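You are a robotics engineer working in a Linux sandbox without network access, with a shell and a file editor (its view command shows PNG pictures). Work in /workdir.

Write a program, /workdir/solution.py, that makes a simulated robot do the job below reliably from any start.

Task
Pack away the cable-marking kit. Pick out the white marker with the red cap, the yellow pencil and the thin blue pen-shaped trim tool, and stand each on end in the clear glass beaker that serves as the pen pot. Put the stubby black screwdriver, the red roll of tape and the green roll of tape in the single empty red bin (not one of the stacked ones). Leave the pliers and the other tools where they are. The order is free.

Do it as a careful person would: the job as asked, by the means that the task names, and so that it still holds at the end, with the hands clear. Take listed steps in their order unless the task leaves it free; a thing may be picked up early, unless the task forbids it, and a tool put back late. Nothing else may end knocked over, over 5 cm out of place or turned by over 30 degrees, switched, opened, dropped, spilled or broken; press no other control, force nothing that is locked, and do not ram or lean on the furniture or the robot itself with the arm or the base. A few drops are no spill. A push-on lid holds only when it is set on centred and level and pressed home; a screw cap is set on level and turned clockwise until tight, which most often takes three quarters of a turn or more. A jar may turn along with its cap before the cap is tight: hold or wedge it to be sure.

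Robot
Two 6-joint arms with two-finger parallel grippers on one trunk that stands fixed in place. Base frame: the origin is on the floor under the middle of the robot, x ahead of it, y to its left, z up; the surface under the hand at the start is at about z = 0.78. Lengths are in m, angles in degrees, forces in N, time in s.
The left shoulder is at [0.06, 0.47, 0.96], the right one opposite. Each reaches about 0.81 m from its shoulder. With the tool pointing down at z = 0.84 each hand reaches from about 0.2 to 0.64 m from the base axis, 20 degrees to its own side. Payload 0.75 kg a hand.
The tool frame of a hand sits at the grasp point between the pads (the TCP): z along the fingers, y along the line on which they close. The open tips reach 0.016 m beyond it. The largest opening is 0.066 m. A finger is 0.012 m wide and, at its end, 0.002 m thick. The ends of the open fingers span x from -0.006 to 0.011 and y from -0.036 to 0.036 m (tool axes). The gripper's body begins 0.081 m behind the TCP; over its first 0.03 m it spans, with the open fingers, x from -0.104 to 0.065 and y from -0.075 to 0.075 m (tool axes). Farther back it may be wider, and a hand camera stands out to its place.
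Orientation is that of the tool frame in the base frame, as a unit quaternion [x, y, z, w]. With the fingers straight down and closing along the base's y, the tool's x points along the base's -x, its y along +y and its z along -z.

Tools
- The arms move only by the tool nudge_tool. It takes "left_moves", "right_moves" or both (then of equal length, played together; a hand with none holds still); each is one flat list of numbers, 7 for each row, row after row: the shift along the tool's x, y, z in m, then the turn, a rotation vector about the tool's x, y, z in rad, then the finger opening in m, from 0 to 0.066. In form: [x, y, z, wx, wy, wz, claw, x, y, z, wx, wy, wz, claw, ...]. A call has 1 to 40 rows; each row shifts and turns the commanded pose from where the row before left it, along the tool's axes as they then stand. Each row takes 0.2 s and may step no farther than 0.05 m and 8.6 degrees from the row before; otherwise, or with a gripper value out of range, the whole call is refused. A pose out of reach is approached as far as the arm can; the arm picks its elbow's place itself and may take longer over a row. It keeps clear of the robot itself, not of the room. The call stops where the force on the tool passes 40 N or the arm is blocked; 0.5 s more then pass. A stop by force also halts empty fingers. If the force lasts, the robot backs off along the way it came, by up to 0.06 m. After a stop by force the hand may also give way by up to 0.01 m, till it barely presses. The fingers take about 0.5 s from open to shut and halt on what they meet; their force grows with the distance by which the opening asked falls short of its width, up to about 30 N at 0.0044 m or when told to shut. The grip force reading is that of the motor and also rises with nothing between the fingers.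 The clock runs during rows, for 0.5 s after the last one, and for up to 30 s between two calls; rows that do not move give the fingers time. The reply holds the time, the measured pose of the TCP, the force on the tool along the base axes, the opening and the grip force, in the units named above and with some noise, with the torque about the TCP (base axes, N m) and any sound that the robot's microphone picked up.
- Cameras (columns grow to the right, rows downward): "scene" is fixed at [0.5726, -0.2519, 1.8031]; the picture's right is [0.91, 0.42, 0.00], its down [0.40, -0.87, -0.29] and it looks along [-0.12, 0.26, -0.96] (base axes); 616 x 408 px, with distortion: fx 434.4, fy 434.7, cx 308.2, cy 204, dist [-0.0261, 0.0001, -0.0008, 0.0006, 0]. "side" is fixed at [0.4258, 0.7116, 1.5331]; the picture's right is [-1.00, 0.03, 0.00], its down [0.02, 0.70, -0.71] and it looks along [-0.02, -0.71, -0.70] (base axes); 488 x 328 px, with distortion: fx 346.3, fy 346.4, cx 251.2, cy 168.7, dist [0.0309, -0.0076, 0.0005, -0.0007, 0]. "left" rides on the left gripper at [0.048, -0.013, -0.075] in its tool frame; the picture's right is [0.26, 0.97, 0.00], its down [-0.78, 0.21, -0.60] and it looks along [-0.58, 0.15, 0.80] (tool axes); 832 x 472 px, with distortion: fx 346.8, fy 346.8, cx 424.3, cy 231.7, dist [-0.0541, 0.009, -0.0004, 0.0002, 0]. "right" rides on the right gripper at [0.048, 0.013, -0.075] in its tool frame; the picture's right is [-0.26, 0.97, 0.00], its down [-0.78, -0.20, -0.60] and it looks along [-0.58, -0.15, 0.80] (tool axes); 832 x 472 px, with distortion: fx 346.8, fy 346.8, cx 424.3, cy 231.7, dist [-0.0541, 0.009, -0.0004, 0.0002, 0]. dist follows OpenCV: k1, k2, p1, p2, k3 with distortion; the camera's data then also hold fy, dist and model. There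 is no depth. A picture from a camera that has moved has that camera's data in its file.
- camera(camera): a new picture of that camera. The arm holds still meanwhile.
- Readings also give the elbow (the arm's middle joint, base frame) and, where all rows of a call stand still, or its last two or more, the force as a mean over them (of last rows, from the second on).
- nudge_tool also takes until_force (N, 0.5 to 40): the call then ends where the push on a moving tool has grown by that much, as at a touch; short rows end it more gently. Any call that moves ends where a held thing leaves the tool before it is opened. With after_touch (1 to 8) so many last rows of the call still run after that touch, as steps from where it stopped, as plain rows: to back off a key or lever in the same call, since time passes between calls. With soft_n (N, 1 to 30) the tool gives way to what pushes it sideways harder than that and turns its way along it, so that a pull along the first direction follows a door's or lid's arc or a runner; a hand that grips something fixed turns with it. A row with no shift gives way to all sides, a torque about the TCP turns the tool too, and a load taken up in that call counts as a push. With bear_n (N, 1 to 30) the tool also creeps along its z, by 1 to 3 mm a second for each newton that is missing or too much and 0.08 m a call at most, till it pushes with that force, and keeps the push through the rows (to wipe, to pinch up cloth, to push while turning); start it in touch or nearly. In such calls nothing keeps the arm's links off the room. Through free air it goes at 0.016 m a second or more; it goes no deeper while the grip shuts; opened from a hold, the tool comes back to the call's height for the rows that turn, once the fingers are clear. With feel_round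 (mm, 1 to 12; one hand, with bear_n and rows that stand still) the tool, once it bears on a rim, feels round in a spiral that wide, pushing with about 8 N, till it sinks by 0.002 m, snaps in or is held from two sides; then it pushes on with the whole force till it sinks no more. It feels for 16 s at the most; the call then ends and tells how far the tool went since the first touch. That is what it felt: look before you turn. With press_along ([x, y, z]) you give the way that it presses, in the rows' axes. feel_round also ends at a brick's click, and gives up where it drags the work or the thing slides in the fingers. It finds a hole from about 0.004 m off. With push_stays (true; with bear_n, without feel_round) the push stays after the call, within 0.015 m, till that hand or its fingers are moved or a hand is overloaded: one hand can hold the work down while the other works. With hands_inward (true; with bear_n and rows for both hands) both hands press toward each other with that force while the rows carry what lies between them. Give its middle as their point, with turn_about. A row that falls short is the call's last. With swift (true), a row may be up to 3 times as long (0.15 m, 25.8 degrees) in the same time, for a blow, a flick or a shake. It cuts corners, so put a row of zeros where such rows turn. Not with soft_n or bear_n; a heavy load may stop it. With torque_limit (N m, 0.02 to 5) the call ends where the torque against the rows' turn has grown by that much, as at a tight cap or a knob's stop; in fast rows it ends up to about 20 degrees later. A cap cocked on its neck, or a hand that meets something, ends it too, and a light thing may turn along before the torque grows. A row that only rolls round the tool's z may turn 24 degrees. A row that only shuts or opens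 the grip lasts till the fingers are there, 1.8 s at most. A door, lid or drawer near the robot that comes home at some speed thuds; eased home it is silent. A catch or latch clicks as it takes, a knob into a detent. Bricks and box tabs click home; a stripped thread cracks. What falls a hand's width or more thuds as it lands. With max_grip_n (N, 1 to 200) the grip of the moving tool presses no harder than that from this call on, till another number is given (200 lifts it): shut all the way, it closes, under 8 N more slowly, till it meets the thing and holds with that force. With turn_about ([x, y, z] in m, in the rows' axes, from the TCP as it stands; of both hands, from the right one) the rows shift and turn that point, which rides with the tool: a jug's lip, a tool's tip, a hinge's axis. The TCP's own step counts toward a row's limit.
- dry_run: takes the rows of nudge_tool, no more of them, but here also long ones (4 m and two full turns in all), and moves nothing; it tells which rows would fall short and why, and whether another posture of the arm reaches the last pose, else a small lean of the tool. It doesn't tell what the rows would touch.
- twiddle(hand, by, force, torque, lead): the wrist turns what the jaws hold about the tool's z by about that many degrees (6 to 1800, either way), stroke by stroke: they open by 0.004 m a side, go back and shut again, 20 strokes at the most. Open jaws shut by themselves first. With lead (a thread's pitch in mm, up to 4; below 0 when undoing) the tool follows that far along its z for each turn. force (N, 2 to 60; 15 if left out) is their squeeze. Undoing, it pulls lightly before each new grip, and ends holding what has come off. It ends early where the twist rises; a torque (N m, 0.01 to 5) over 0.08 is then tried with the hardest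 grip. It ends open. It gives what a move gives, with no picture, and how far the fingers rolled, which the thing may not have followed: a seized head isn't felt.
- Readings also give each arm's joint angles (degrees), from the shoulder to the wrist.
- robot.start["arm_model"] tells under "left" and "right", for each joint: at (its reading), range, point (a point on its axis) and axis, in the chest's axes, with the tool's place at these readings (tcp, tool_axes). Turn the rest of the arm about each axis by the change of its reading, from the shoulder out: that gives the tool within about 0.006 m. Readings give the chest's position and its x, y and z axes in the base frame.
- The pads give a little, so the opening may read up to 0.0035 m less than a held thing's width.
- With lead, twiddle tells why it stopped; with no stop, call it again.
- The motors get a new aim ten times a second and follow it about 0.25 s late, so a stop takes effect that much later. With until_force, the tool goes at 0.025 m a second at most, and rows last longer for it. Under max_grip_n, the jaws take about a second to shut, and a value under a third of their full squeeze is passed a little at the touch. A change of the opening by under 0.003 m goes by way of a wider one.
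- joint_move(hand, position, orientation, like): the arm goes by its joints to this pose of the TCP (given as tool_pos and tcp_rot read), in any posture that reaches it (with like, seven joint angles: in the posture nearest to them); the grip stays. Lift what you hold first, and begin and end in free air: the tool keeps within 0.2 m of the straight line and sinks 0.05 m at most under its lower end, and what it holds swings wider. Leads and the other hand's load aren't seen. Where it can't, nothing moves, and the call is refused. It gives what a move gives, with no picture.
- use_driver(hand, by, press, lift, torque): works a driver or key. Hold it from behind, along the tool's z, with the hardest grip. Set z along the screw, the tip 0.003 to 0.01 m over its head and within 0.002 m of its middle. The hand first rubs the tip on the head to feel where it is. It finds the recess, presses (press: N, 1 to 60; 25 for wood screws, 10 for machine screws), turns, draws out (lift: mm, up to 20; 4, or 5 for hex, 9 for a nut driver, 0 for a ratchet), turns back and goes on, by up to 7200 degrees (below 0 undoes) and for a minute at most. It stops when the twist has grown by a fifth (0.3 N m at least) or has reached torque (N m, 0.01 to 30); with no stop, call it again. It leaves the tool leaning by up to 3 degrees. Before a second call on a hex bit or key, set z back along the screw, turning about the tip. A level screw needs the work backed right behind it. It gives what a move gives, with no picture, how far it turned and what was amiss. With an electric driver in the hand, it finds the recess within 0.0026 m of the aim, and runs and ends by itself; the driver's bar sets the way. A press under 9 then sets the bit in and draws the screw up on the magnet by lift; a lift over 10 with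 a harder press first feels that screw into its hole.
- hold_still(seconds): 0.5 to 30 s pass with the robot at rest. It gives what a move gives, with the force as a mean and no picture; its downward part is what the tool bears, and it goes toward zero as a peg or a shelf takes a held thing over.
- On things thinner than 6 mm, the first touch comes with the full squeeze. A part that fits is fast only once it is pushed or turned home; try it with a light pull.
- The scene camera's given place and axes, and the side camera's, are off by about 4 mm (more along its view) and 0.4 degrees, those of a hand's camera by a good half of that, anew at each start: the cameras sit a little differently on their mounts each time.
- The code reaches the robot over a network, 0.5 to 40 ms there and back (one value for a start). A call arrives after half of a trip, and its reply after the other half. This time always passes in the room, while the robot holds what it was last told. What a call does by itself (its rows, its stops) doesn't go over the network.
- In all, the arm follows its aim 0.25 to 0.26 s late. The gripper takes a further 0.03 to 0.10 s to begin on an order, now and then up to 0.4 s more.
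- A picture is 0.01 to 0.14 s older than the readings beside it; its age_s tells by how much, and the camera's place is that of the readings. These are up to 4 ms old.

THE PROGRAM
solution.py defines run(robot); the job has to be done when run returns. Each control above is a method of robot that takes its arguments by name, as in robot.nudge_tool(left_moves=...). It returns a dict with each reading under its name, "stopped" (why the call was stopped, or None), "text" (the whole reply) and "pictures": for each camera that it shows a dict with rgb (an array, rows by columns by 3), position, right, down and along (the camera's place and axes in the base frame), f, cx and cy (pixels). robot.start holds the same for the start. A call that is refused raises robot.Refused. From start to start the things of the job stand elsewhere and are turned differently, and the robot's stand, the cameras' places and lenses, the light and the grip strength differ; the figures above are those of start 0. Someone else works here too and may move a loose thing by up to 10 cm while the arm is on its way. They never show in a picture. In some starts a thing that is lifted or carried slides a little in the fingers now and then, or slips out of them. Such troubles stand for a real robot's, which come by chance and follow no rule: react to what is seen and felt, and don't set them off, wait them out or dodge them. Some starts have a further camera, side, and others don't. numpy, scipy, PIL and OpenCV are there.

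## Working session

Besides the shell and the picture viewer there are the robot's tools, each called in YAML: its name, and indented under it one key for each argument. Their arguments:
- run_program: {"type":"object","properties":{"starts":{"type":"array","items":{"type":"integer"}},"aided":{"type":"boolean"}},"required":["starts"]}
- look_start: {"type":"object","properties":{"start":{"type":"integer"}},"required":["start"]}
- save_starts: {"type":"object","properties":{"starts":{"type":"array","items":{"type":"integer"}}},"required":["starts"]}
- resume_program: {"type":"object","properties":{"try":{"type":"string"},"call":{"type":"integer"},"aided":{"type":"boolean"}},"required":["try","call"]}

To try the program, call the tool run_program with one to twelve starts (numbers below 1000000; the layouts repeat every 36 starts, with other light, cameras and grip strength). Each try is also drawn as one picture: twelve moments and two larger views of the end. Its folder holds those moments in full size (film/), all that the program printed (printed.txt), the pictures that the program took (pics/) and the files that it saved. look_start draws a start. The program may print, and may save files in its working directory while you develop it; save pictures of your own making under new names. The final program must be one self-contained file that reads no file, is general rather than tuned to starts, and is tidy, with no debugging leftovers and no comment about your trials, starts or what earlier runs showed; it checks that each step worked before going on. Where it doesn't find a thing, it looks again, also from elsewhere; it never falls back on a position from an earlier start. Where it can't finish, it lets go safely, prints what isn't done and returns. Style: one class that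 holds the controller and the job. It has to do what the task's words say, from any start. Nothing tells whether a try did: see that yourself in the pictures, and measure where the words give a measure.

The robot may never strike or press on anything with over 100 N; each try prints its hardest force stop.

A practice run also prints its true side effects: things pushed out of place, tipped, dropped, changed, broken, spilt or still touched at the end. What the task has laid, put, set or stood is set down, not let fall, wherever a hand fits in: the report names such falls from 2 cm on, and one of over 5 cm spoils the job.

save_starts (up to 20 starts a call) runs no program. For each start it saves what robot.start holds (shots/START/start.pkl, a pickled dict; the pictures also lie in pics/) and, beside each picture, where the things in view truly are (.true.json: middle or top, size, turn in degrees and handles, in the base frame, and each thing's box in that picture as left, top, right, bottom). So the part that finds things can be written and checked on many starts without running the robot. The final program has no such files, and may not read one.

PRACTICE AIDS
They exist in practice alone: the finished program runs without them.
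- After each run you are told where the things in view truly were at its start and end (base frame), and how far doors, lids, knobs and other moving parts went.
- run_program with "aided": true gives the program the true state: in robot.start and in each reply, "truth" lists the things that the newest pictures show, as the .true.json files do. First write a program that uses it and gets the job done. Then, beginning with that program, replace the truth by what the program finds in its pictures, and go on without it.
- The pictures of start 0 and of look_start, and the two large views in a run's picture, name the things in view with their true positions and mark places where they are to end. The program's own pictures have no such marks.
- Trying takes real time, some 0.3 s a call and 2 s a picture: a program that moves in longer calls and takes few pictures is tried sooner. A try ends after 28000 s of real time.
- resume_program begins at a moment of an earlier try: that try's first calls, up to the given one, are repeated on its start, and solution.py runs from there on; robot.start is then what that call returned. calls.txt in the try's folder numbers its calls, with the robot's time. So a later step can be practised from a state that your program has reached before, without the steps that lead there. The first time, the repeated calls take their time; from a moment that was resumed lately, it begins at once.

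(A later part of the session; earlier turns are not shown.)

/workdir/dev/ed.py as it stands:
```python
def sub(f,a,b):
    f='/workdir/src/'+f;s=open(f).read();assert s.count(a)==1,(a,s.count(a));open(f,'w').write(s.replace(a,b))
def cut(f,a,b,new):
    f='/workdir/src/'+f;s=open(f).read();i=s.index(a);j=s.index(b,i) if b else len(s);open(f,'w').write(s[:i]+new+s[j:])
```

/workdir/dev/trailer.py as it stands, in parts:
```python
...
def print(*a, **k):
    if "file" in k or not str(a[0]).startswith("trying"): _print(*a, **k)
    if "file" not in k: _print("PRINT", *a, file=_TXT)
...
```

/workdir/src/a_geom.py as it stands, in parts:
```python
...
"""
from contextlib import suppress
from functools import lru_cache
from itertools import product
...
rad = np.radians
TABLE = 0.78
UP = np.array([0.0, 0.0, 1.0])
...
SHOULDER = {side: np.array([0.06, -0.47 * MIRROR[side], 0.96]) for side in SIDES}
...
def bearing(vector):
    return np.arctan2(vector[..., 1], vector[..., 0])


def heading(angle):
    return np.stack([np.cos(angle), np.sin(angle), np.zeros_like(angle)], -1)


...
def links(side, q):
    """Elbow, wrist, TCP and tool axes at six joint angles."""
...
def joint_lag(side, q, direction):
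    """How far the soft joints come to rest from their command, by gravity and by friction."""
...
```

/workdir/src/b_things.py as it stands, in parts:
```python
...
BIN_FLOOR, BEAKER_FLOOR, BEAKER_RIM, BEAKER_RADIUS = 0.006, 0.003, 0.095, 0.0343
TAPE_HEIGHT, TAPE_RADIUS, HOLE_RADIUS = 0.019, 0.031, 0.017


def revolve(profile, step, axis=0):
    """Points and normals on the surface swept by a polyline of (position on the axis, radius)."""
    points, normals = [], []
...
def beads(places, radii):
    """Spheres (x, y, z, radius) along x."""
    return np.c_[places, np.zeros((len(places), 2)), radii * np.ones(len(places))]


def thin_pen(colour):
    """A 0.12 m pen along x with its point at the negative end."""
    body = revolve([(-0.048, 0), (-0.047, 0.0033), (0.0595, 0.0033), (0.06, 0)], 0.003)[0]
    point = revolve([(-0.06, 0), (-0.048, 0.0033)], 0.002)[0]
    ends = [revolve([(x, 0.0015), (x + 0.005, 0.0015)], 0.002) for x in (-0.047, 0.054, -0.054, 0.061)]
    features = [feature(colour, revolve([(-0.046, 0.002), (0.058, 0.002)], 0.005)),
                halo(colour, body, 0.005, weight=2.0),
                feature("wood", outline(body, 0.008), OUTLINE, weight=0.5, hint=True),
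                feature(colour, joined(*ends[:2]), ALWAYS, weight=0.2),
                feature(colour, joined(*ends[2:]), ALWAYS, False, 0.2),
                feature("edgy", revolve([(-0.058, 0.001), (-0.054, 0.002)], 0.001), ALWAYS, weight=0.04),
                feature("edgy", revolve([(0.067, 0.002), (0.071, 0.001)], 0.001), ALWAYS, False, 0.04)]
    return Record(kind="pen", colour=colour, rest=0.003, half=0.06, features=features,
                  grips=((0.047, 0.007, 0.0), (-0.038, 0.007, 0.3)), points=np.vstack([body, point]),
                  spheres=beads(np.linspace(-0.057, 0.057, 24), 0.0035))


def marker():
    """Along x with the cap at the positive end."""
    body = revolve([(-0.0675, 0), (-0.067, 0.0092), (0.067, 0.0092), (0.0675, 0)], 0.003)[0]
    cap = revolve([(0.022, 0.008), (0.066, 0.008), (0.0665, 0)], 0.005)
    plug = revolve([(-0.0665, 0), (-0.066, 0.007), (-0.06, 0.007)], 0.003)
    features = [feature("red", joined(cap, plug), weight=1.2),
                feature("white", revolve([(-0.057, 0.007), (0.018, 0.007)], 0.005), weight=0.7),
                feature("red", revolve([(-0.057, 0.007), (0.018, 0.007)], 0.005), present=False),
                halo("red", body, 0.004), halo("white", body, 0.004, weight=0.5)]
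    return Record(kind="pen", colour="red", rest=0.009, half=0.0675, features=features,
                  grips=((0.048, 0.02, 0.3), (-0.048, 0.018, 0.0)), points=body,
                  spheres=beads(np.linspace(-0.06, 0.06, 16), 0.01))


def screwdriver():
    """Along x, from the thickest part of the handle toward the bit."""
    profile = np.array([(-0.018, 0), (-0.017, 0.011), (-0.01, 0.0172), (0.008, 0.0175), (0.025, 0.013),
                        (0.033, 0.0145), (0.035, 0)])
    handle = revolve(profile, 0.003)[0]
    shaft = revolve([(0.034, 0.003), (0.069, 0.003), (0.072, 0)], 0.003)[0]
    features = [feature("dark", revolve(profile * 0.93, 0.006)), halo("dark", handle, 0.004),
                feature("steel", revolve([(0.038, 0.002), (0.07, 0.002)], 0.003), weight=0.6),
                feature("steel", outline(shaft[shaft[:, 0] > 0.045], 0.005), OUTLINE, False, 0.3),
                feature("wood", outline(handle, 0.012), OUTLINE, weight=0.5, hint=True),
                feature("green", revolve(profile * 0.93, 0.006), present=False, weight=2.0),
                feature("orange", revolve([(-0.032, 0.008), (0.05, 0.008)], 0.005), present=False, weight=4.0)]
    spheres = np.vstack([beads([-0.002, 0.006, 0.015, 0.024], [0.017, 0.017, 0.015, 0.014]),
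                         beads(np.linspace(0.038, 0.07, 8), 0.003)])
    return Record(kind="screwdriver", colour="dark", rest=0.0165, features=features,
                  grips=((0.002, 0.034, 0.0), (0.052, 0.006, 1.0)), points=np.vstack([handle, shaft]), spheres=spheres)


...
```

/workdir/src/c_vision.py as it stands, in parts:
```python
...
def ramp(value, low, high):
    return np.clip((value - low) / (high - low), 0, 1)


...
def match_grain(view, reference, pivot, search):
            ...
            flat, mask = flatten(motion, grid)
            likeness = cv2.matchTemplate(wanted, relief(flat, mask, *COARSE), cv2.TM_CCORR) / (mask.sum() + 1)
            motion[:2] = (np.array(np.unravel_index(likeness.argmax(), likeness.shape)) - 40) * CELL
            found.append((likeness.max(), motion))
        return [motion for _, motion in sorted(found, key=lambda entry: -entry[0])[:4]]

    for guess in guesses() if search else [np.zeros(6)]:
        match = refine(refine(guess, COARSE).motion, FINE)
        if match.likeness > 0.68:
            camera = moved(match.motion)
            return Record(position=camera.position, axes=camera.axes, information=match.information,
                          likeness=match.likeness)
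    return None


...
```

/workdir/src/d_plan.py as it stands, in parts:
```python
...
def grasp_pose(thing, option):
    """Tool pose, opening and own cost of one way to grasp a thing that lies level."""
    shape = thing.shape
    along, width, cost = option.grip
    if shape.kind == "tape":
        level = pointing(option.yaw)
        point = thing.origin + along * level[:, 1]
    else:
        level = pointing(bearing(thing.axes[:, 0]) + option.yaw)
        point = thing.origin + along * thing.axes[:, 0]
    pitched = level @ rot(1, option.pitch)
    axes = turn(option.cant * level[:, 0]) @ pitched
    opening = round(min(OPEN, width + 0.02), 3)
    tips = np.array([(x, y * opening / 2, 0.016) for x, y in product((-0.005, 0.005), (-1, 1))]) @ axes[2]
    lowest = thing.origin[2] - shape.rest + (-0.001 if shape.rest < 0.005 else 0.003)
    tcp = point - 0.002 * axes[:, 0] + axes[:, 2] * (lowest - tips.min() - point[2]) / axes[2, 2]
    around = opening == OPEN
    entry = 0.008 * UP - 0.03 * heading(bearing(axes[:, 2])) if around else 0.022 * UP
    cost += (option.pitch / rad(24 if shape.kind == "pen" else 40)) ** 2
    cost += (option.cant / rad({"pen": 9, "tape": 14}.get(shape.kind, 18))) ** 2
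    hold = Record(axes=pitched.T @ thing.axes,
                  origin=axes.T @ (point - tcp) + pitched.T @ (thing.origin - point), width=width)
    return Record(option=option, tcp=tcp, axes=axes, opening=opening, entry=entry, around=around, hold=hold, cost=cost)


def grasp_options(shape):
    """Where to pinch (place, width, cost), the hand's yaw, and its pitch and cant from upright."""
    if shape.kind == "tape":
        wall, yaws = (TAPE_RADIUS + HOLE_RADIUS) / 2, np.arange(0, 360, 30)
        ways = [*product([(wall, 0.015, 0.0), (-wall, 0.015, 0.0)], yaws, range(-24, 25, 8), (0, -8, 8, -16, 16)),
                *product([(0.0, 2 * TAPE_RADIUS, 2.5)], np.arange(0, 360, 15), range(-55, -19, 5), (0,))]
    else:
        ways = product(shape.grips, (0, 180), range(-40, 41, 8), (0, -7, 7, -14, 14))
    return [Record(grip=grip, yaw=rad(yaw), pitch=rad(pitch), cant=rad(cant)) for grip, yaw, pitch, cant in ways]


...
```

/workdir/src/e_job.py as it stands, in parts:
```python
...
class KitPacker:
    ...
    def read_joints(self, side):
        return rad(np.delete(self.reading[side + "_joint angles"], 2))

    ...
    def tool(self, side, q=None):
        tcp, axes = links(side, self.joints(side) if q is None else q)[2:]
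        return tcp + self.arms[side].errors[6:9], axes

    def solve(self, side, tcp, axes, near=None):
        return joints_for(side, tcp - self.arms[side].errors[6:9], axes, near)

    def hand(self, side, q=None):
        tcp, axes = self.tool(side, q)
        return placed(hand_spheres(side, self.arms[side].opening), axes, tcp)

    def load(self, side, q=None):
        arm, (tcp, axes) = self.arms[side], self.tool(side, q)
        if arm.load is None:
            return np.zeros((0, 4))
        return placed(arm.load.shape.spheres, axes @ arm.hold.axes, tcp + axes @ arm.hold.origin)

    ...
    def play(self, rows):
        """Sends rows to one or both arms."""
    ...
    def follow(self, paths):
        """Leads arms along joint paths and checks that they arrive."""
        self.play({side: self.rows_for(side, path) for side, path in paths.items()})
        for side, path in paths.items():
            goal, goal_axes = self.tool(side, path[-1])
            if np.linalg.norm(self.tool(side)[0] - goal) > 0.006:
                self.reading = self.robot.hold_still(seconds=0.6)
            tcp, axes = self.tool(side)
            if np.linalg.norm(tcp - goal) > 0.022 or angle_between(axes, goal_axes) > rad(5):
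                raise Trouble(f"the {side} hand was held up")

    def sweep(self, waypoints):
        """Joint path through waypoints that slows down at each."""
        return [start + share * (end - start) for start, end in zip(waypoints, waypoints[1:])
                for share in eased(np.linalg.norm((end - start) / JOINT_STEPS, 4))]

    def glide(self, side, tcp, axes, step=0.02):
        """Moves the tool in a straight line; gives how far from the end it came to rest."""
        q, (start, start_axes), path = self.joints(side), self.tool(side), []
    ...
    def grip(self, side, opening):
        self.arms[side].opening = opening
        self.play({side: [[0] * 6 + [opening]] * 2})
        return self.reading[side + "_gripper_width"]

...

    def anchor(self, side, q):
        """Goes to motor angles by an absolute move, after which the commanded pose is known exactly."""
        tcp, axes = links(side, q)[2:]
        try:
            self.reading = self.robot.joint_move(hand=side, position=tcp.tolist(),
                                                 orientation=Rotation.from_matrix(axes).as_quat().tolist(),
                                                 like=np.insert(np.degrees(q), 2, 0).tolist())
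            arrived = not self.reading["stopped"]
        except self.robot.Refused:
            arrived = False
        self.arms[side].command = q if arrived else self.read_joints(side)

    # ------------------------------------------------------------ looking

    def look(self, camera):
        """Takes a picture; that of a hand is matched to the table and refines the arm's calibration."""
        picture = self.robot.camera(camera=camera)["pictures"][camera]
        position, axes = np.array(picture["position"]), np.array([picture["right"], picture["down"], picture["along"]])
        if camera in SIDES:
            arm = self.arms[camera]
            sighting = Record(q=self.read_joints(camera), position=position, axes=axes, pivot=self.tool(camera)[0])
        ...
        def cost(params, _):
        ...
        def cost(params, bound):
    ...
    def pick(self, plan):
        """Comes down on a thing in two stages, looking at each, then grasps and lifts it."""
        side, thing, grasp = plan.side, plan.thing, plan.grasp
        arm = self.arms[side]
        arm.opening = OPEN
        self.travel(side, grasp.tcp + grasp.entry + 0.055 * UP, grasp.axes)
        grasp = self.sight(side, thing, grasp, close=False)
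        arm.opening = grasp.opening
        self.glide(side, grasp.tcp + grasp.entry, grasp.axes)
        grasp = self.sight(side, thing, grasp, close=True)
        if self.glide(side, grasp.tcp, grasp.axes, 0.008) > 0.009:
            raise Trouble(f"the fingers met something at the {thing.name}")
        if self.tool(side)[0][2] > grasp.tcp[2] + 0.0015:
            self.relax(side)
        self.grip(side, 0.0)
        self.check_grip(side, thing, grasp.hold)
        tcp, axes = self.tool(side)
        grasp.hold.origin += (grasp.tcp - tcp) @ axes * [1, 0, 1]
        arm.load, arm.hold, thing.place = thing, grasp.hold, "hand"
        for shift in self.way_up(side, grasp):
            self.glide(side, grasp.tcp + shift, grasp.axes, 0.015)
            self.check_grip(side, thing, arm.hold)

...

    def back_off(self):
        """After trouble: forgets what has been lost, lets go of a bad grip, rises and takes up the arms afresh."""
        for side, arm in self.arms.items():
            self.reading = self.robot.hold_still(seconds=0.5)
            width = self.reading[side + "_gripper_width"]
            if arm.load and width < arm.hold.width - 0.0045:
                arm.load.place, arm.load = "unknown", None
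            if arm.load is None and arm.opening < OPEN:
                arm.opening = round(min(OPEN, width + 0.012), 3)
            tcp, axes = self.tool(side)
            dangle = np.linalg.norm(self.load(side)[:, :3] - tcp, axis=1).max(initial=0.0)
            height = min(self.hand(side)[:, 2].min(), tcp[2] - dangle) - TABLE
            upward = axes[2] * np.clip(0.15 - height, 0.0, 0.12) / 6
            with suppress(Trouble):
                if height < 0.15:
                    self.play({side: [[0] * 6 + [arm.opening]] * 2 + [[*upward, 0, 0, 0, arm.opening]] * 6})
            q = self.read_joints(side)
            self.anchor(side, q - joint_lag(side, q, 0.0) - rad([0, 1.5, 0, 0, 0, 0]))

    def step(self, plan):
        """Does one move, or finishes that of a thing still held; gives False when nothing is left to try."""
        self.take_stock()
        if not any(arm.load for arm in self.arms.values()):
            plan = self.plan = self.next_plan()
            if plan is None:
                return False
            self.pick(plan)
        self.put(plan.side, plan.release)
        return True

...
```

```bash
cd /workdir; grep -E "PRINT|SEARCH|SOUND" runs/017_*/log.txt | cut -c10-140; for s in 118 119; do grep -B7 -A1 "STOP" runs/017_start$s/log.txt | cut -c1-130; done; grep -h -B1 -A1 "relax" runs/017_*/log.txt | cut -c1-110 | head -60
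```

```text
start118/log.txt:PRINT trying again: stopped in row 1 (right hand): the force on the tool passed its limit at 40 N (the readings ar
start119/log.txt:PRINT trying again: the green tape is not where it was
start119/log.txt:PRINT trying again: stopped in row 3 (left hand): the force on the tool passed its limit at 40 N (the readings are
start119/log.txt:PRINT trying again: the green tape met something on the way down
start121/log.txt:PRINT trying again: the pencil is not where it was
start123/log.txt:PRINT trying again: the red tape is not where it was
start128/log.txt:SEARCH t=39 n=14 screwdriver
start128/log.txt:PRINT trying again: the trim tool is not where it was
start130/log.txt:PRINT trying again: the screwdriver is not where it was
start130/log.txt:PRINT trying again: the trim tool is not where it was
start132/log.txt:PRINT trying again: stopped in row 7 (right hand): the held thing left the tool; the commanded pose is now the mea
start132/log.txt:PRINT trying again: the trim tool is not where it was
start133/log.txt:SEARCH t=40 n=14 screwdriver
start133/log.txt:PRINT trying again: the trim tool is not where it was
start134/log.txt:PRINT trying again: the green tape is not where it was
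start134/log.txt:SEARCH t=63 n=25 green tape
   glide 72 r to [ 308. -348.  876.] off [ 0.2 -2.4 -1.2] 0.4 deg Fz 6.5 w 0.0658 
   grain 73 False 0.75 shift [-0.5 -0.9  0.6] 0.6s
   table screwdriver table 1 0.012 True 0.82 sh 0.83 [ 306.5 -348.2  796.5] yaw -39  0.2s
   glide 74 r to [ 306.5 -348.2  821. ] off [ 0.5 -0.9 -0.8] 0.5 deg Fz 6.6 w 0.0536 
   grain 75 False NONE 0.4s
   table screwdriver table 1 0.012 True 0.86 sh 0.76 [ 305.3 -346.9  796.5] yaw -40  0.2s
   glide 76 r to [ 305.3 -346.9  799. ] off [ 0.7 -0.3 -0.7] 0.2 deg Fz 7.0 w 0.0536 
   STOP 77 stopped in row 1 (right hand): the force on the tool passed its limit at 40 N (the readings are from after the stop); t
PRINT trying again: stopped in row 1 (right hand): the force on the tool passed its limit at 40 N (the readings are from after the
   glide 30 l to [659.8 148.2 804.6] off [-0.2 -0.3  2.4] 0.2 deg Fz 6.8 w 0.0351 
   relax 31 [660.3 147.8 806.7] [20.0, -12.2, -1.7] 0.0
   grip 32 l 0.0 -> 0.015 32.6 F [28.7, -17.3, 0.0]
   way [ 0.  0. 77.] edge gap 319.7
   glide 33 l to [659.8 148.2 881.6] off [-0.3 -0.  -3.6] 0.3 deg Fz -8.5 w 0.0145 HOLD 
PUT t=89 n=33 left bin
  release bin 1.3 [-0.006  0.031 -0.142 -0.141  0.044  0.002] 1.5s
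   STOP 34 stopped in row 3 (left hand): the force on the tool passed its limit at 40 N (the readings are from after the stop); th
PRINT trying again: stopped in row 3 (left hand): the force on the tool passed its limit at 40 N (the readings are from after the 
BACK_OFF t=91 n=34 
   STOP 37 stopped (left hand): the force on the tool passed its limit at 40 N (the readings are from after the stop); the command
TAKE_STOCK t=98 n=39 
   glide 112 l to [293.8 123.7 795.3] off [ 1.6 -2.4  3.7] 0.3 deg Fz 15.6 w 0.0264 
   relax 113 [295.3 121.2 799. ] [-2.6, 2.0, -1.9] 0.1
   grip 114 l 0.0 -> 0.0055 33.1 F [-5.6, 6.9, 0.5]
--
   glide 143 l to [269.4 174.8 795.3] off [ 2.9 -1.8  3. ] 0.5 deg Fz 16.3 w 0.0261 
   relax 144 [272.4 172.3 798.6] [-4.5, 5.9, 3.3] 0.1
   grip 145 l 0.0 -> 0.0056 33.0 F [-3.8, 5.4, 0.8]
--
   glide 30 l to [659.8 148.2 804.6] off [-0.2 -0.3  2.4] 0.2 deg Fz 6.8 w 0.0351 
   relax 31 [660.3 147.8 806.7] [20.0, -12.2, -1.7] 0.0
   grip 32 l 0.0 -> 0.015 32.6 F [28.7, -17.3, 0.0]
--
   glide 116 l to [463.1 105.9 796.5] off [0.1 0.2 6.4] 0.4 deg Fz 17.3 w 0.0267 
   relax 117 [463.2 106.6 803.6] [-4.1, 4.4, -2.1] 0.0
   grip 118 l 0.0 -> 0.0057 32.9 F [4.1, -4.5, -0.4]
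--
   glide 143 l to [351.1 290.6 795. ] off [ 2.9 -1.1  6.4] 0.5 deg Fz 27.0 w 0.0278 
   relax 144 [353.4 290.1 801.7] [-2.0, -0.3, 4.3] 2.5
   grip 145 l 0.0 -> 0.0058 33.1 F [-2.8, 1.3, -0.1]
--
   glide 19 l to [643.7 214.6 804.5] off [-0.5  0.3  1.7] 0.3 deg Fz 5.4 w 0.0349 
   relax 20 [643.3 214.4 806.2] [1.6, -1.7, -2.9] 0.1
   grip 21 l 0.0 -> 0.0144 20.3 F [0.5, 0.0, 0.5]
--
   glide 131 l to [371.2 117.  795.8] off [1.  0.6 2.7] 0.4 deg Fz 6.3 w 0.0269 
   relax 132 [371.3 117.3 797.7] [1.5, -1.4, -1.3] 0.7
   grip 133 l 0.0 -> 0.0054 20.0 F [2.9, -2.1, -0.1]
--
   glide 50 r to [ 544.2 -291.5  799. ] off [ 1.2 -1.   1.7] 0.2 deg Fz 5.5 w 0.035 
   relax 51 [ 545.1 -292.7  800.7] [-11.1, -3.3, -2.8] 0.1
   grip 52 r 0.0 -> 0.013 25.4 F [-6.8, -1.7, 0.0]
--
   glide 98 l to [433.   22.5 795.2] off [ 0.6 -1.1  2. ] 0.5 deg Fz 8.5 w 0.0269 
   relax 99 [434.   21.3 796.8] [-7.7, 9.1, -3.3] 0.1
   grip 100 l 0.0 -> 0.0059 30.4 F [-0.2, -0.2, 0.0]
--
   glide 125 r to [368.5  67.3 796.3] off [-0.6 -2.3  4.7] 0.8 deg Fz 11.9 w 0.027 
   relax 126 [367.7  64.7 800.9] [-3.6, -5.3, -3.7] 0.0
   grip 127 r 0.0 -> 0.0058 29.2 F [2.3, 6.7, 1.1]
--
   glide 90 r to [ 495.1 -479.4  800.5] off [ 0.5 -1.4  1.8] 0.3 deg Fz 5.9 w 0.0256 
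   relax 91 [ 495.6 -480.7  801.5] [-2.9, 1.1, -3.8] 0.1
   grip 92 r 0.0 -> 0.005 33.0 F [-2.1, 0.0, -1.2]
--
   glide 121 l to [328.5 -23.2 795. ] off [ 0.7 -1.   2.2] 0.5 deg Fz 10.0 w 0.0264 
   relax 122 [329.1 -24.6 798.2] [-9.0, 15.1, -3.2] 0.0
   grip 123 l 0.0 -> 0.0054 32.7 F [-2.3, 6.0, 0.7]
--
   glide 40 r to [380.3  10.1 802.1] off [0.5 1.7 2. ] 0.3 deg Fz 3.2 w 0.0348 
   relax 41 [380.2  12.  803.5] [-3.5, -6.5, -1.3] 0.0
   grip 42 r 0.0 -> 0.0136 33.7 F [-2.0, -3.4, -0.3]
--
   glide 36 l to [613.7 227.3 802.1] off [ 1.4 -1.5  2.3] 0.5 deg Fz 5.5 w 0.0349 
   relax 37 [616.  225.4 805.5] [-16.0, 6.1, -1.6] 0.1
   grip 38 l 0.0 -> 0.0134 32.6 F [-8.6, 3.1, 0.0]
--
   glide 146 l to [467.8 257.7 799. ] off [2.7 0.1 2.7] 0.6 deg Fz 5.3 w 0.0401 
   relax 147 [470.9 258.5 801.3] [-9.1, 4.6, -2.5] 0.0
   grip 148 l 0.0 -> 0.0191 33.5 F [-6.7, 2.4, 0.6]
--
```

```bash
cd /workdir; sed -n '/^PICK t=6/,/^CONFIRM/p' runs/017_start119/log.txt | grep -v "table \(marker\|pencil\|trim\|red\|screw\|beaker\)" | cut -c1-140 | head -70; python3 - <<'E'
import pickle,numpy as np
for r,side,ns in (('017_start118','right',(76,77)),('017_start119','left',(30,31,32,33,34,35,36,37))):
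    st,L=pickle.load(open(f'runs/{r}/log.pkl','rb'))
    for n in ns:
        name,kw,rep=L[n-1]
        print(r,n,name,rep['time_s'],rep[side+'_tool_pos'],rep[side+'_force'],rep[side+'_gripper_width'],rep[side+'_gripper_force'],rep[side+'_joint angles'])
E
```

```text
PICK t=64 n=25 green tape left > bin
   glide 26 l to [656.1 147.8 881.6] off [0.5 1.3 0.6] 0.4 deg Fz -1.8 w 0.0662 
   grain 27 False NONE 0.3s
   table green tape table 1 0.012 True 0.99 sh 0.44 [684.3 161.3 789.5] yaw 0  0.0s
   glide 28 l to [657.3 151.3 826.6] off [ 0.4 -0.3  0.5] 0.2 deg Fz 5.9 w 0.0351 
   grain 29 False 0.69 shift [ 12.3  -5.3 -15. ] 0.2s
   table green tape table 1 0.012 True 0.98 sh 0.92 [686.7 158.2 789.5] yaw 0  0.1s
   glide 30 l to [659.8 148.2 804.6] off [-0.2 -0.3  2.4] 0.2 deg Fz 6.8 w 0.0351 
   relax 31 [660.3 147.8 806.7] [20.0, -12.2, -1.7] 0.0
   grip 32 l 0.0 -> 0.015 32.6 F [28.7, -17.3, 0.0]
   way [ 0.  0. 77.] edge gap 319.7
   glide 33 l to [659.8 148.2 881.6] off [-0.3 -0.  -3.6] 0.3 deg Fz -8.5 w 0.0145 HOLD 
PUT t=89 n=33 left bin
  release bin 1.3 [-0.006  0.031 -0.142 -0.141  0.044  0.002] 1.5s
   STOP 34 stopped in row 3 (left hand): the force on the tool passed its limit at 40 N (the readings are from after the stop); the commande
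PRINT trying again: stopped in row 3 (left hand): the force on the tool passed its limit at 40 N (the readings are from after the stop); the
BACK_OFF t=91 n=34 
   STOP 37 stopped (left hand): the force on the tool passed its limit at 40 N (the readings are from after the stop); the commanded pose is
TAKE_STOCK t=98 n=39 
   table bin table 1 0.012 0.81 sh 0.97 [389.  -44.4 780. ] yaw 92  0.1s
PUT t=107 n=42 left bin
  release bin 1.3 [-0.006  0.031 -0.142 -0.141  0.044  0.002] 1.5s
   glide 44 l to [335.3 -59.8 915.3] off [ 8.9 -5.3 15.4] 4.4 deg Fz -2.5 w 0.0135 HOLD 
   grain 45 False NONE 0.0s
   table bin table 2 0.012 0.79 sh 0.76 [391.  -42.9 780. ] yaw 91  0.3s
  release bin 1.3 [-0.006  0.031 -0.142 -0.141  0.044  0.002] 2.1s
   glide 48 l to [337.2 -57.9 908.7] off [ 8.  -3.8 12.1] 3.8 deg Fz 5.2 w 0.0135 HOLD 
   glide 50 l to [337.2 -57.9 841.2] off [12.7 -7.9 16. ] 4.1 deg Fz 4.8 w 0.0135 HOLD 
PRINT trying again: the green tape met something on the way down
BACK_OFF t=125 n=50 
TAKE_STOCK t=130 n=55 
   table bin table 1 0.012 0.81 sh 0.98 [388.5 -49.5 780. ] yaw 93  0.2s
PUT t=137 n=57 left bin
  release bin 1.4 [-0.007  0.03  -0.076 -0.115  0.053  0.002] 2.3s
   glide 58 l to [335.5 -67.4 914.2] off [-0.9  0.3 -0. ] 0.4 deg Fz -1.6 w 0.0133 HOLD 
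   grain 59 False NONE 0.1s
   table bin table 2 0.012 0.82 sh 0.76 [391.  -47.5 780. ] yaw 93  0.3s
  release bin 1.3 [-0.007  0.03  -0.076 -0.115  0.053  0.002] 1.8s
   glide 61 l to [337.9 -65.2 907.6] off [-1.6  0.  -3.2] 0.4 deg Fz 3.7 w 0.0133 HOLD 
   glide 62 l to [337.9 -65.2 840.2] off [-0.6  0.3 -0.3] 0.4 deg Fz 6.0 w 0.0133 HOLD 
   glide 63 l to [337.9 -65.2 819.3] off [0.7 0.3 0.4] 0.4 deg Fz 5.2 w 0.0133 HOLD 
   grip 64 l 0.024 -> 0.0243 0.1 F [3.6, -9.0, 3.6]
   glide 65 l to [337.9 -65.2 914.3] off [ 0.2 -0.  -0.1] 0.3 deg Fz -10.2 w 0.0243 
CONFIRM t=157 n=65 green tape
017_start118 76 nudge_tool 214.3 [0.3114, -0.338, 0.7959] [3.8, 0.1, 7.0] 0.0536 0.1 [28.4, 10.1, 0.0, 136.1, -2.0, 32.2, -111.2]
017_start118 77 nudge_tool 215.1 [0.3083, -0.3423, 0.7959] [-6.7, -6.0, 5.5] 0.042 0.0 [28.1, 9.9, 0.0, 136.4, -2.3, 33.1, -110.8]
017_start119 30 nudge_tool 85.0 [0.6637, 0.1279, 0.8108] [-28.5, 16.1, 6.8] 0.0351 0.1 [29.8, 62.6, 0.0, 40.1, -1.3, 44.7, -32.3]
017_start119 31 nudge_tool 85.7 [0.6649, 0.1274, 0.8112] [20.0, -12.2, -1.7] 0.0351 0.0 [29.8, 62.8, 0.0, 39.8, -1.4, 44.7, -32.3]
017_start119 32 nudge_tool 86.8 [0.6644, 0.1274, 0.8122] [28.7, -17.3, 0.0] 0.015 32.6 [29.9, 62.6, 0.0, 39.9, -1.5, 44.7, -32.2]
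017_start119 33 nudge_tool 88.6 [0.6639, 0.129, 0.8818] [-3.3, 0.8, -8.5] 0.0145 32.9 [29.7, 58.6, 0.0, 34.2, -0.9, 54.9, -32.8]
017_start119 34 nudge_tool 91.2 [0.6675, 0.1275, 0.9292] [5.7, -2.8, 5.5] 0.0145 32.9 [29.6, 54.9, 0.0, 33.8, -0.9, 55.2, -32.8]
017_start119 35 hold_still 92.2 [0.6674, 0.1273, 0.9276] [3.6, -1.5, 4.5] 0.0145 33.7 [29.6, 55.0, 0.0, 33.8, -0.9, 55.1, -32.8]
017_start119 36 nudge_tool 94.5 [0.6624, 0.1306, 0.976] [-31.6, 17.7, -8.7] 0.0141 33.0 [29.6, 58.7, 0.0, 16.7, -0.9, 69.9, -32.9]
017_start119 37 joint_move 96.2 [0.6529, 0.136, 0.9388] [-117.7, 66.8, -33.8] 0.0141 32.7 [29.6, 58.9, 0.0, 21.5, -0.9, 70.5, -33.0]
```

```bash
cd /workdir; python3 - <<'E'
import pickle,numpy as np,glob,re
o=[];gr=[]
for d in sorted(glob.glob('/workdir/runs/01[01567]_*')):
    st,L=pickle.load(open(d+'/log.pkl','rb'))
    e=[(r[s+'_joint angles'][3],s[0],round(np.linalg.norm(r[s+'_force']))) for _,_,r in L if isinstance(r,dict) for s in('left','right')]
    txt=open(d+'/log.txt').read()
    o.append((min(e),max(x[2] for x in e),d[-12:]))
    ms=re.findall(r'grain \d+ (\w+) (0\.\d+) shift \[(.*?)\]',txt)
    gr+=[(float(l),np.linalg.norm(np.array(s.split(),float)),d[-12:],i) for i,(a,l,s) in enumerate(ms) if i>=6]
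for x in sorted(o)[:14]:print(x)
print(sorted([x[1] for x in o])[-15:])
g=np.array([x[:2] for x in gr]);print(len(g))
for lo,hi in((.68,.7),(.7,.73),(.73,.76),(.76,.8),(.8,.85),(.85,1)):
    s=g[(g[:,0]>=lo)&(g[:,0]<hi),1];print(lo,len(s),np.percentile(s,[50,90,99,100]).round(1))
print([(a,round(b),c,i) for a,b,c,i in gr if b>9])
E
grep -h "^left\|^right" runs/017_*/log.txt | cut -c1-50 | head -8
```

```text
left [ 0.8  0.1  0.1 -1.2 -3.2  3.7] [-15.8  -1.7 
right [-0.7 -0.1  0.1  2.1  1.4 -1.1] [-0.2 -6.4  
left [-0.5  0.3  0.1  0.8  3.4 -1.6] [ 3.2 10.1  5
right [-0.3 -0.1  0.2  1.1 -3.1 -0.6] [-15.3   4.6
left [ 0.5  0.1 -0.2 -1.5 -0.3 -1.7] [ 3.5 13.5  0
right [-0.3 -0.1  0.1  0.9  0.9  0.7] [ 7.4 11.7 -
left [ 1.3  0.1  0.2 -4.3  0.9  1.4] [ 4.6  2.8 -1
right [ 0.6  0.5 -0.  -3.2 -5.   1.6] [-17.8  11.6Traceback (most recent call last):
  File "<stdin>", line 5, in <module>
KeyError: 'left_joint angles'
```

```bash
cd /workdir; python3 - <<'E'
import pickle,numpy as np,glob,re
o=[];gr=[]
for d in sorted(glob.glob('/workdir/runs/01[01567]_*')):
    st,L=pickle.load(open(d+'/log.pkl','rb'))
    e=[(r[s+'_joint angles'][3],s[0],round(np.linalg.norm(r[s+'_force']))) for _,_,r in L if isinstance(r,dict) and 'left_force' in r and 'left_joint angles' in r for s in('left','right')]
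    txt=open(d+'/log.txt').read()
    o.append((min(e),max(x[2] for x in e),d[-12:]))
    ms=re.findall(r'grain \d+ (\w+) (0\.\d+) shift \[(.*?)\]',txt)
    gr+=[(float(l),np.linalg.norm(np.array(s.split(),float)),d[-12:],i) for i,(a,l,s) in enumerate(ms) if i>=6]
print([(x[0][0],x[1],x[2][-3:]) for x in sorted(o)[:24]])
print(sorted([x[1] for x in o])[-15:])
g=np.array([x[:2] for x in gr]);print(len(g))
for lo,hi in((.68,.7),(.7,.73),(.73,.76),(.76,.8),(.8,.85),(.85,1)):
    s=g[(g[:,0]>=lo)&(g[:,0]<hi),1];print(lo,len(s),np.percentile(s,[50,90,99,100]).round(1))
print([(a,round(b),c,i) for a,b,c,i in gr if b>9])
E
```

```text
[(16.7, 139, '119'), (32.6, 31, '129'), (35.8, 28, 't29'), (36.7, 26, 't13'), (37.5, 32, '121'), (38.0, 35, '132'), (39.2, 28, '121'), (40.2, 33, 't80'), (40.2, 25, 't18'), (42.7, 35, '116'), (43.1, 30, 't34'), (43.4, 34, '122'), (43.4, 29, '135'), (43.7, 30, 't79'), (43.7, 30, '118'), (44.9, 32, 't72'), (45.1, 28, 't27'), (45.5, 35, '124'), (45.5, 35, 't76'), (45.5, 28, '134'), (45.7, 28, '123'), (45.8, 32, 't77'), (45.8, 28, 't73'), (45.9, 26, '123')]
[32, 32, 32, 32, 33, 33, 33, 34, 34, 34, 35, 35, 35, 35, 139]
1761
0.68 47 [ 1.6  6.2 17.4 20.1]
0.7 103 [1.7 3.3 6.1 6.5]
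0.73 159 [ 1.6  4.7 11.3 18.2]
0.76 312 [1.3 3.1 6.4 7.7]
0.8 549 [ 1.3  2.9  6.7 18.1]
0.85 591 [1.  2.6 4.5 6.5]
[(0.75, 18, '/010_start13', 37), (0.69, 10, '/010_start13', 38), (0.81, 14, '/011_start24', 8), (0.69, 14, '/015_start35', 14), (0.82, 10, '/015_start76', 8), (0.81, 18, '/015_start80', 6), (0.73, 13, '016_start118', 6), (0.74, 10, '016_start118', 35), (0.84, 11, '016_start125', 12), (0.69, 20, '017_start119', 8), (0.69, 11, '017_start130', 7)]
```

```bash
cd /workdir/dev; python3 - <<'E'
from ed import *
# tip heights per grip
sub('b_things.py','grips=((0.047, 0.007, 0.0), (-0.038, 0.007, 0.3)), points=np.vstack([body, point]),\n                  spheres=beads(np.linspace(-0.057, 0.057, 24), 0.0035))',
 'grips=(Grip(0.047, 0.007, -0.001, 0.0), Grip(-0.038, 0.007, -0.001, 0.3)),\n                  points=np.vstack([body, point]), spheres=beads(np.linspace(-0.057, 0.057, 24), 0.0035))')
sub('b_things.py','grips=((0.048, 0.02, 0.3), (-0.048, 0.018, 0.0)), points=body,','grips=(Grip(0.048, 0.02, 0.003, 0.3), Grip(-0.048, 0.018, 0.003, 0.0)), points=body,')
sub('b_things.py','grips=((0.002, 0.034, 0.0), (0.052, 0.006, 1.0)), points=np.vstack([handle, shaft]), spheres=spheres)',
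 'grips=(Grip(0.002, 0.034, 0.006, 0.0), Grip(0.052, 0.006, 0.003, 1.0)),\n                  points=np.vstack([handle, shaft]), spheres=spheres)')
sub('b_things.py','''TAPE_HEIGHT, TAPE_RADIUS, HOLE_RADIUS = 0.019, 0.031, 0.017
''','''TAPE_HEIGHT, TAPE_RADIUS, HOLE_RADIUS = 0.019, 0.031, 0.017

# Where to pinch a thing: how far from its origin, its width there, the fingertips' height over the table, and a cost.
Grip = namedtuple("Grip", "along width tip_height cost")
''')
sub('a_geom.py','from contextlib import suppress\n','from collections import namedtuple\nfrom contextlib import suppress\n')
sub('d_plan.py','    along, width, cost = option.grip\n','    along, width, tip_height, cost = option.grip\n')
sub('d_plan.py','shape.rest + (-0.001 if shape.rest < 0.005 else 0.003)','shape.rest + tip_height')
sub('d_plan.py','''"""Where to pinch (place, width, cost), the hand's yaw, and its pitch and cant from upright."""''','''"""Where to pinch, the hand's yaw, and its pitch and cant from upright."""''')
cut('d_plan.py','        wall, yaws = (TAPE','    else:\n        ways = product(shape.grips','''        walls = [Grip(sign * (TAPE_RADIUS + HOLE_RADIUS) / 2, 0.015, 0.003, 0.0) for sign in (1, -1)]
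        around = Grip(0.0, 2 * TAPE_RADIUS, 0.003, 2.5)
        ways = [*product(walls, range(0, 360, 30), range(-24, 25, 8), (0, -8, 8, -16, 16)),
                *product([around], range(0, 360, 15), range(-55, -19, 5), (0,))]
''')
sub('e_job.py','if self.tool(side)[0][2] > grasp.tcp[2] + 0.0015:','if self.tool(side)[0][2] - grasp.tcp[2] > grasp.option.grip.tip_height + 0.0025:')
# doubtful grain matches
sub('c_vision.py','''        if match.likeness > 0.68:
''','''        surprise = 0.0 if search else ramp(np.linalg.norm(match.motion[:3]), 0.006, 0.022)
        if match.likeness > 0.68 + 0.1 * surprise:
''')
cut('e_job.py','    def anchor(self','    # ------------------------------------------------------------ looking','''    def anchor(self, side, q):
        """Goes to motor angles by an absolute move, after which the commanded pose is known exactly."""
        tcp, axes = links(side, q)[2:]
        for _ in range(3):
            with suppress(self.robot.Refused):
                self.reading = self.robot.joint_move(hand=side, position=tcp.tolist(),
                                                     orientation=Rotation.from_matrix(axes).as_quat().tolist(),
                                                     like=np.insert(np.degrees(q), 2, 0).tolist())
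                if not self.reading["stopped"]:
                    self.arms[side].command = q
                    return
        self.arms[side].command = self.read_joints(side)

''')
cut('e_job.py','            tcp, axes = self.tool(side)\n            dangle','    def step(self','''            tcp, axes = self.tool(side)
            dangle = np.linalg.norm(self.load(side)[:, :3] - tcp, axis=1).max(initial=0.0)
            height = min(self.hand(side)[:, 2].min(), tcp[2] - dangle) - TABLE
            step = self.way_out(side, np.clip(0.15 - height, 0.0, 0.12)) @ axes / 6
            with suppress(Trouble):
                if step.any():
                    self.play({side: [[0] * 6 + [arm.opening]] * 2 + [[*step, 0, 0, 0, arm.opening]] * 6})
            q = self.read_joints(side)
            self.anchor(side, q - joint_lag(side, q, 0.0) - rad([0, 1.5, 0, 0, 0, 0]))

''')
sub('e_job.py','''    def back_off(self):
''','''    def way_out(self, side, height):
        """Shift that raises the tool by a height and draws it in as far as it takes to keep the elbow bent."""
        tcp, axes = self.tool(side)
        for pull in np.arange(0.0, 0.06, 0.004):
            shift = height * UP - pull * heading(bearing(tcp - SHOULDER[side]))
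            q = self.solve(side, tcp + shift, axes)
            if q is not None and q[2] > rad(44):
                break
        return shift

    def back_off(self):
''')
E
./build.sh dev; grep -n "grip\b\|grips" ../src/e_job.py | grep -v "self.grip\|def grip\|check_grip"; OMP_NUM_THREADS=1 timeout 500 python3 plan1.py 10 8
```

```text
1763 lines
511:            key = side, option.grip, option.pitch, (option.cant if thing.shape.kind == "tape" else option.yaw)
518:            choices = [(cost + thing.failed.count((side, grasp.option.grip, grasp.option.yaw)), grasp)
570:            other_end = thing.shape.grips[option.grip == thing.shape.grips[0]]
571:            option = changed(option, yaw=option.yaw + np.pi, grip=other_end)
609:        if self.tool(side)[0][2] - grasp.tcp[2] > grasp.option.grip.tip_height + 0.0025:
736:        """After trouble: forgets what has been lost, lets go of a bad grip, rises and takes up the arms afresh."""
789:                    self.plan.thing.failed.append((self.plan.side, option.grip, option.yaw))
10|grL 5+3 w62 v30^0 f11|reR 0+0 w15 v-52^0 f4|scR 0+4 w34 v-52^1 f9|trL 0+1 w7 f5|peL 0+1 w7 f9|maL 0+3 w20 f5 [] 39s
 8|grL 4+5 w15 v46^0 f18|reR 1+4 w15 v-29^0 f14|scR>T 3+0 w34 |scR 1+2 w6 v-29^1 f4|trL 1+1 w7 f6|peL 0+1 w7 f8|maL 1+3 w20 f6 [] 77s
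```

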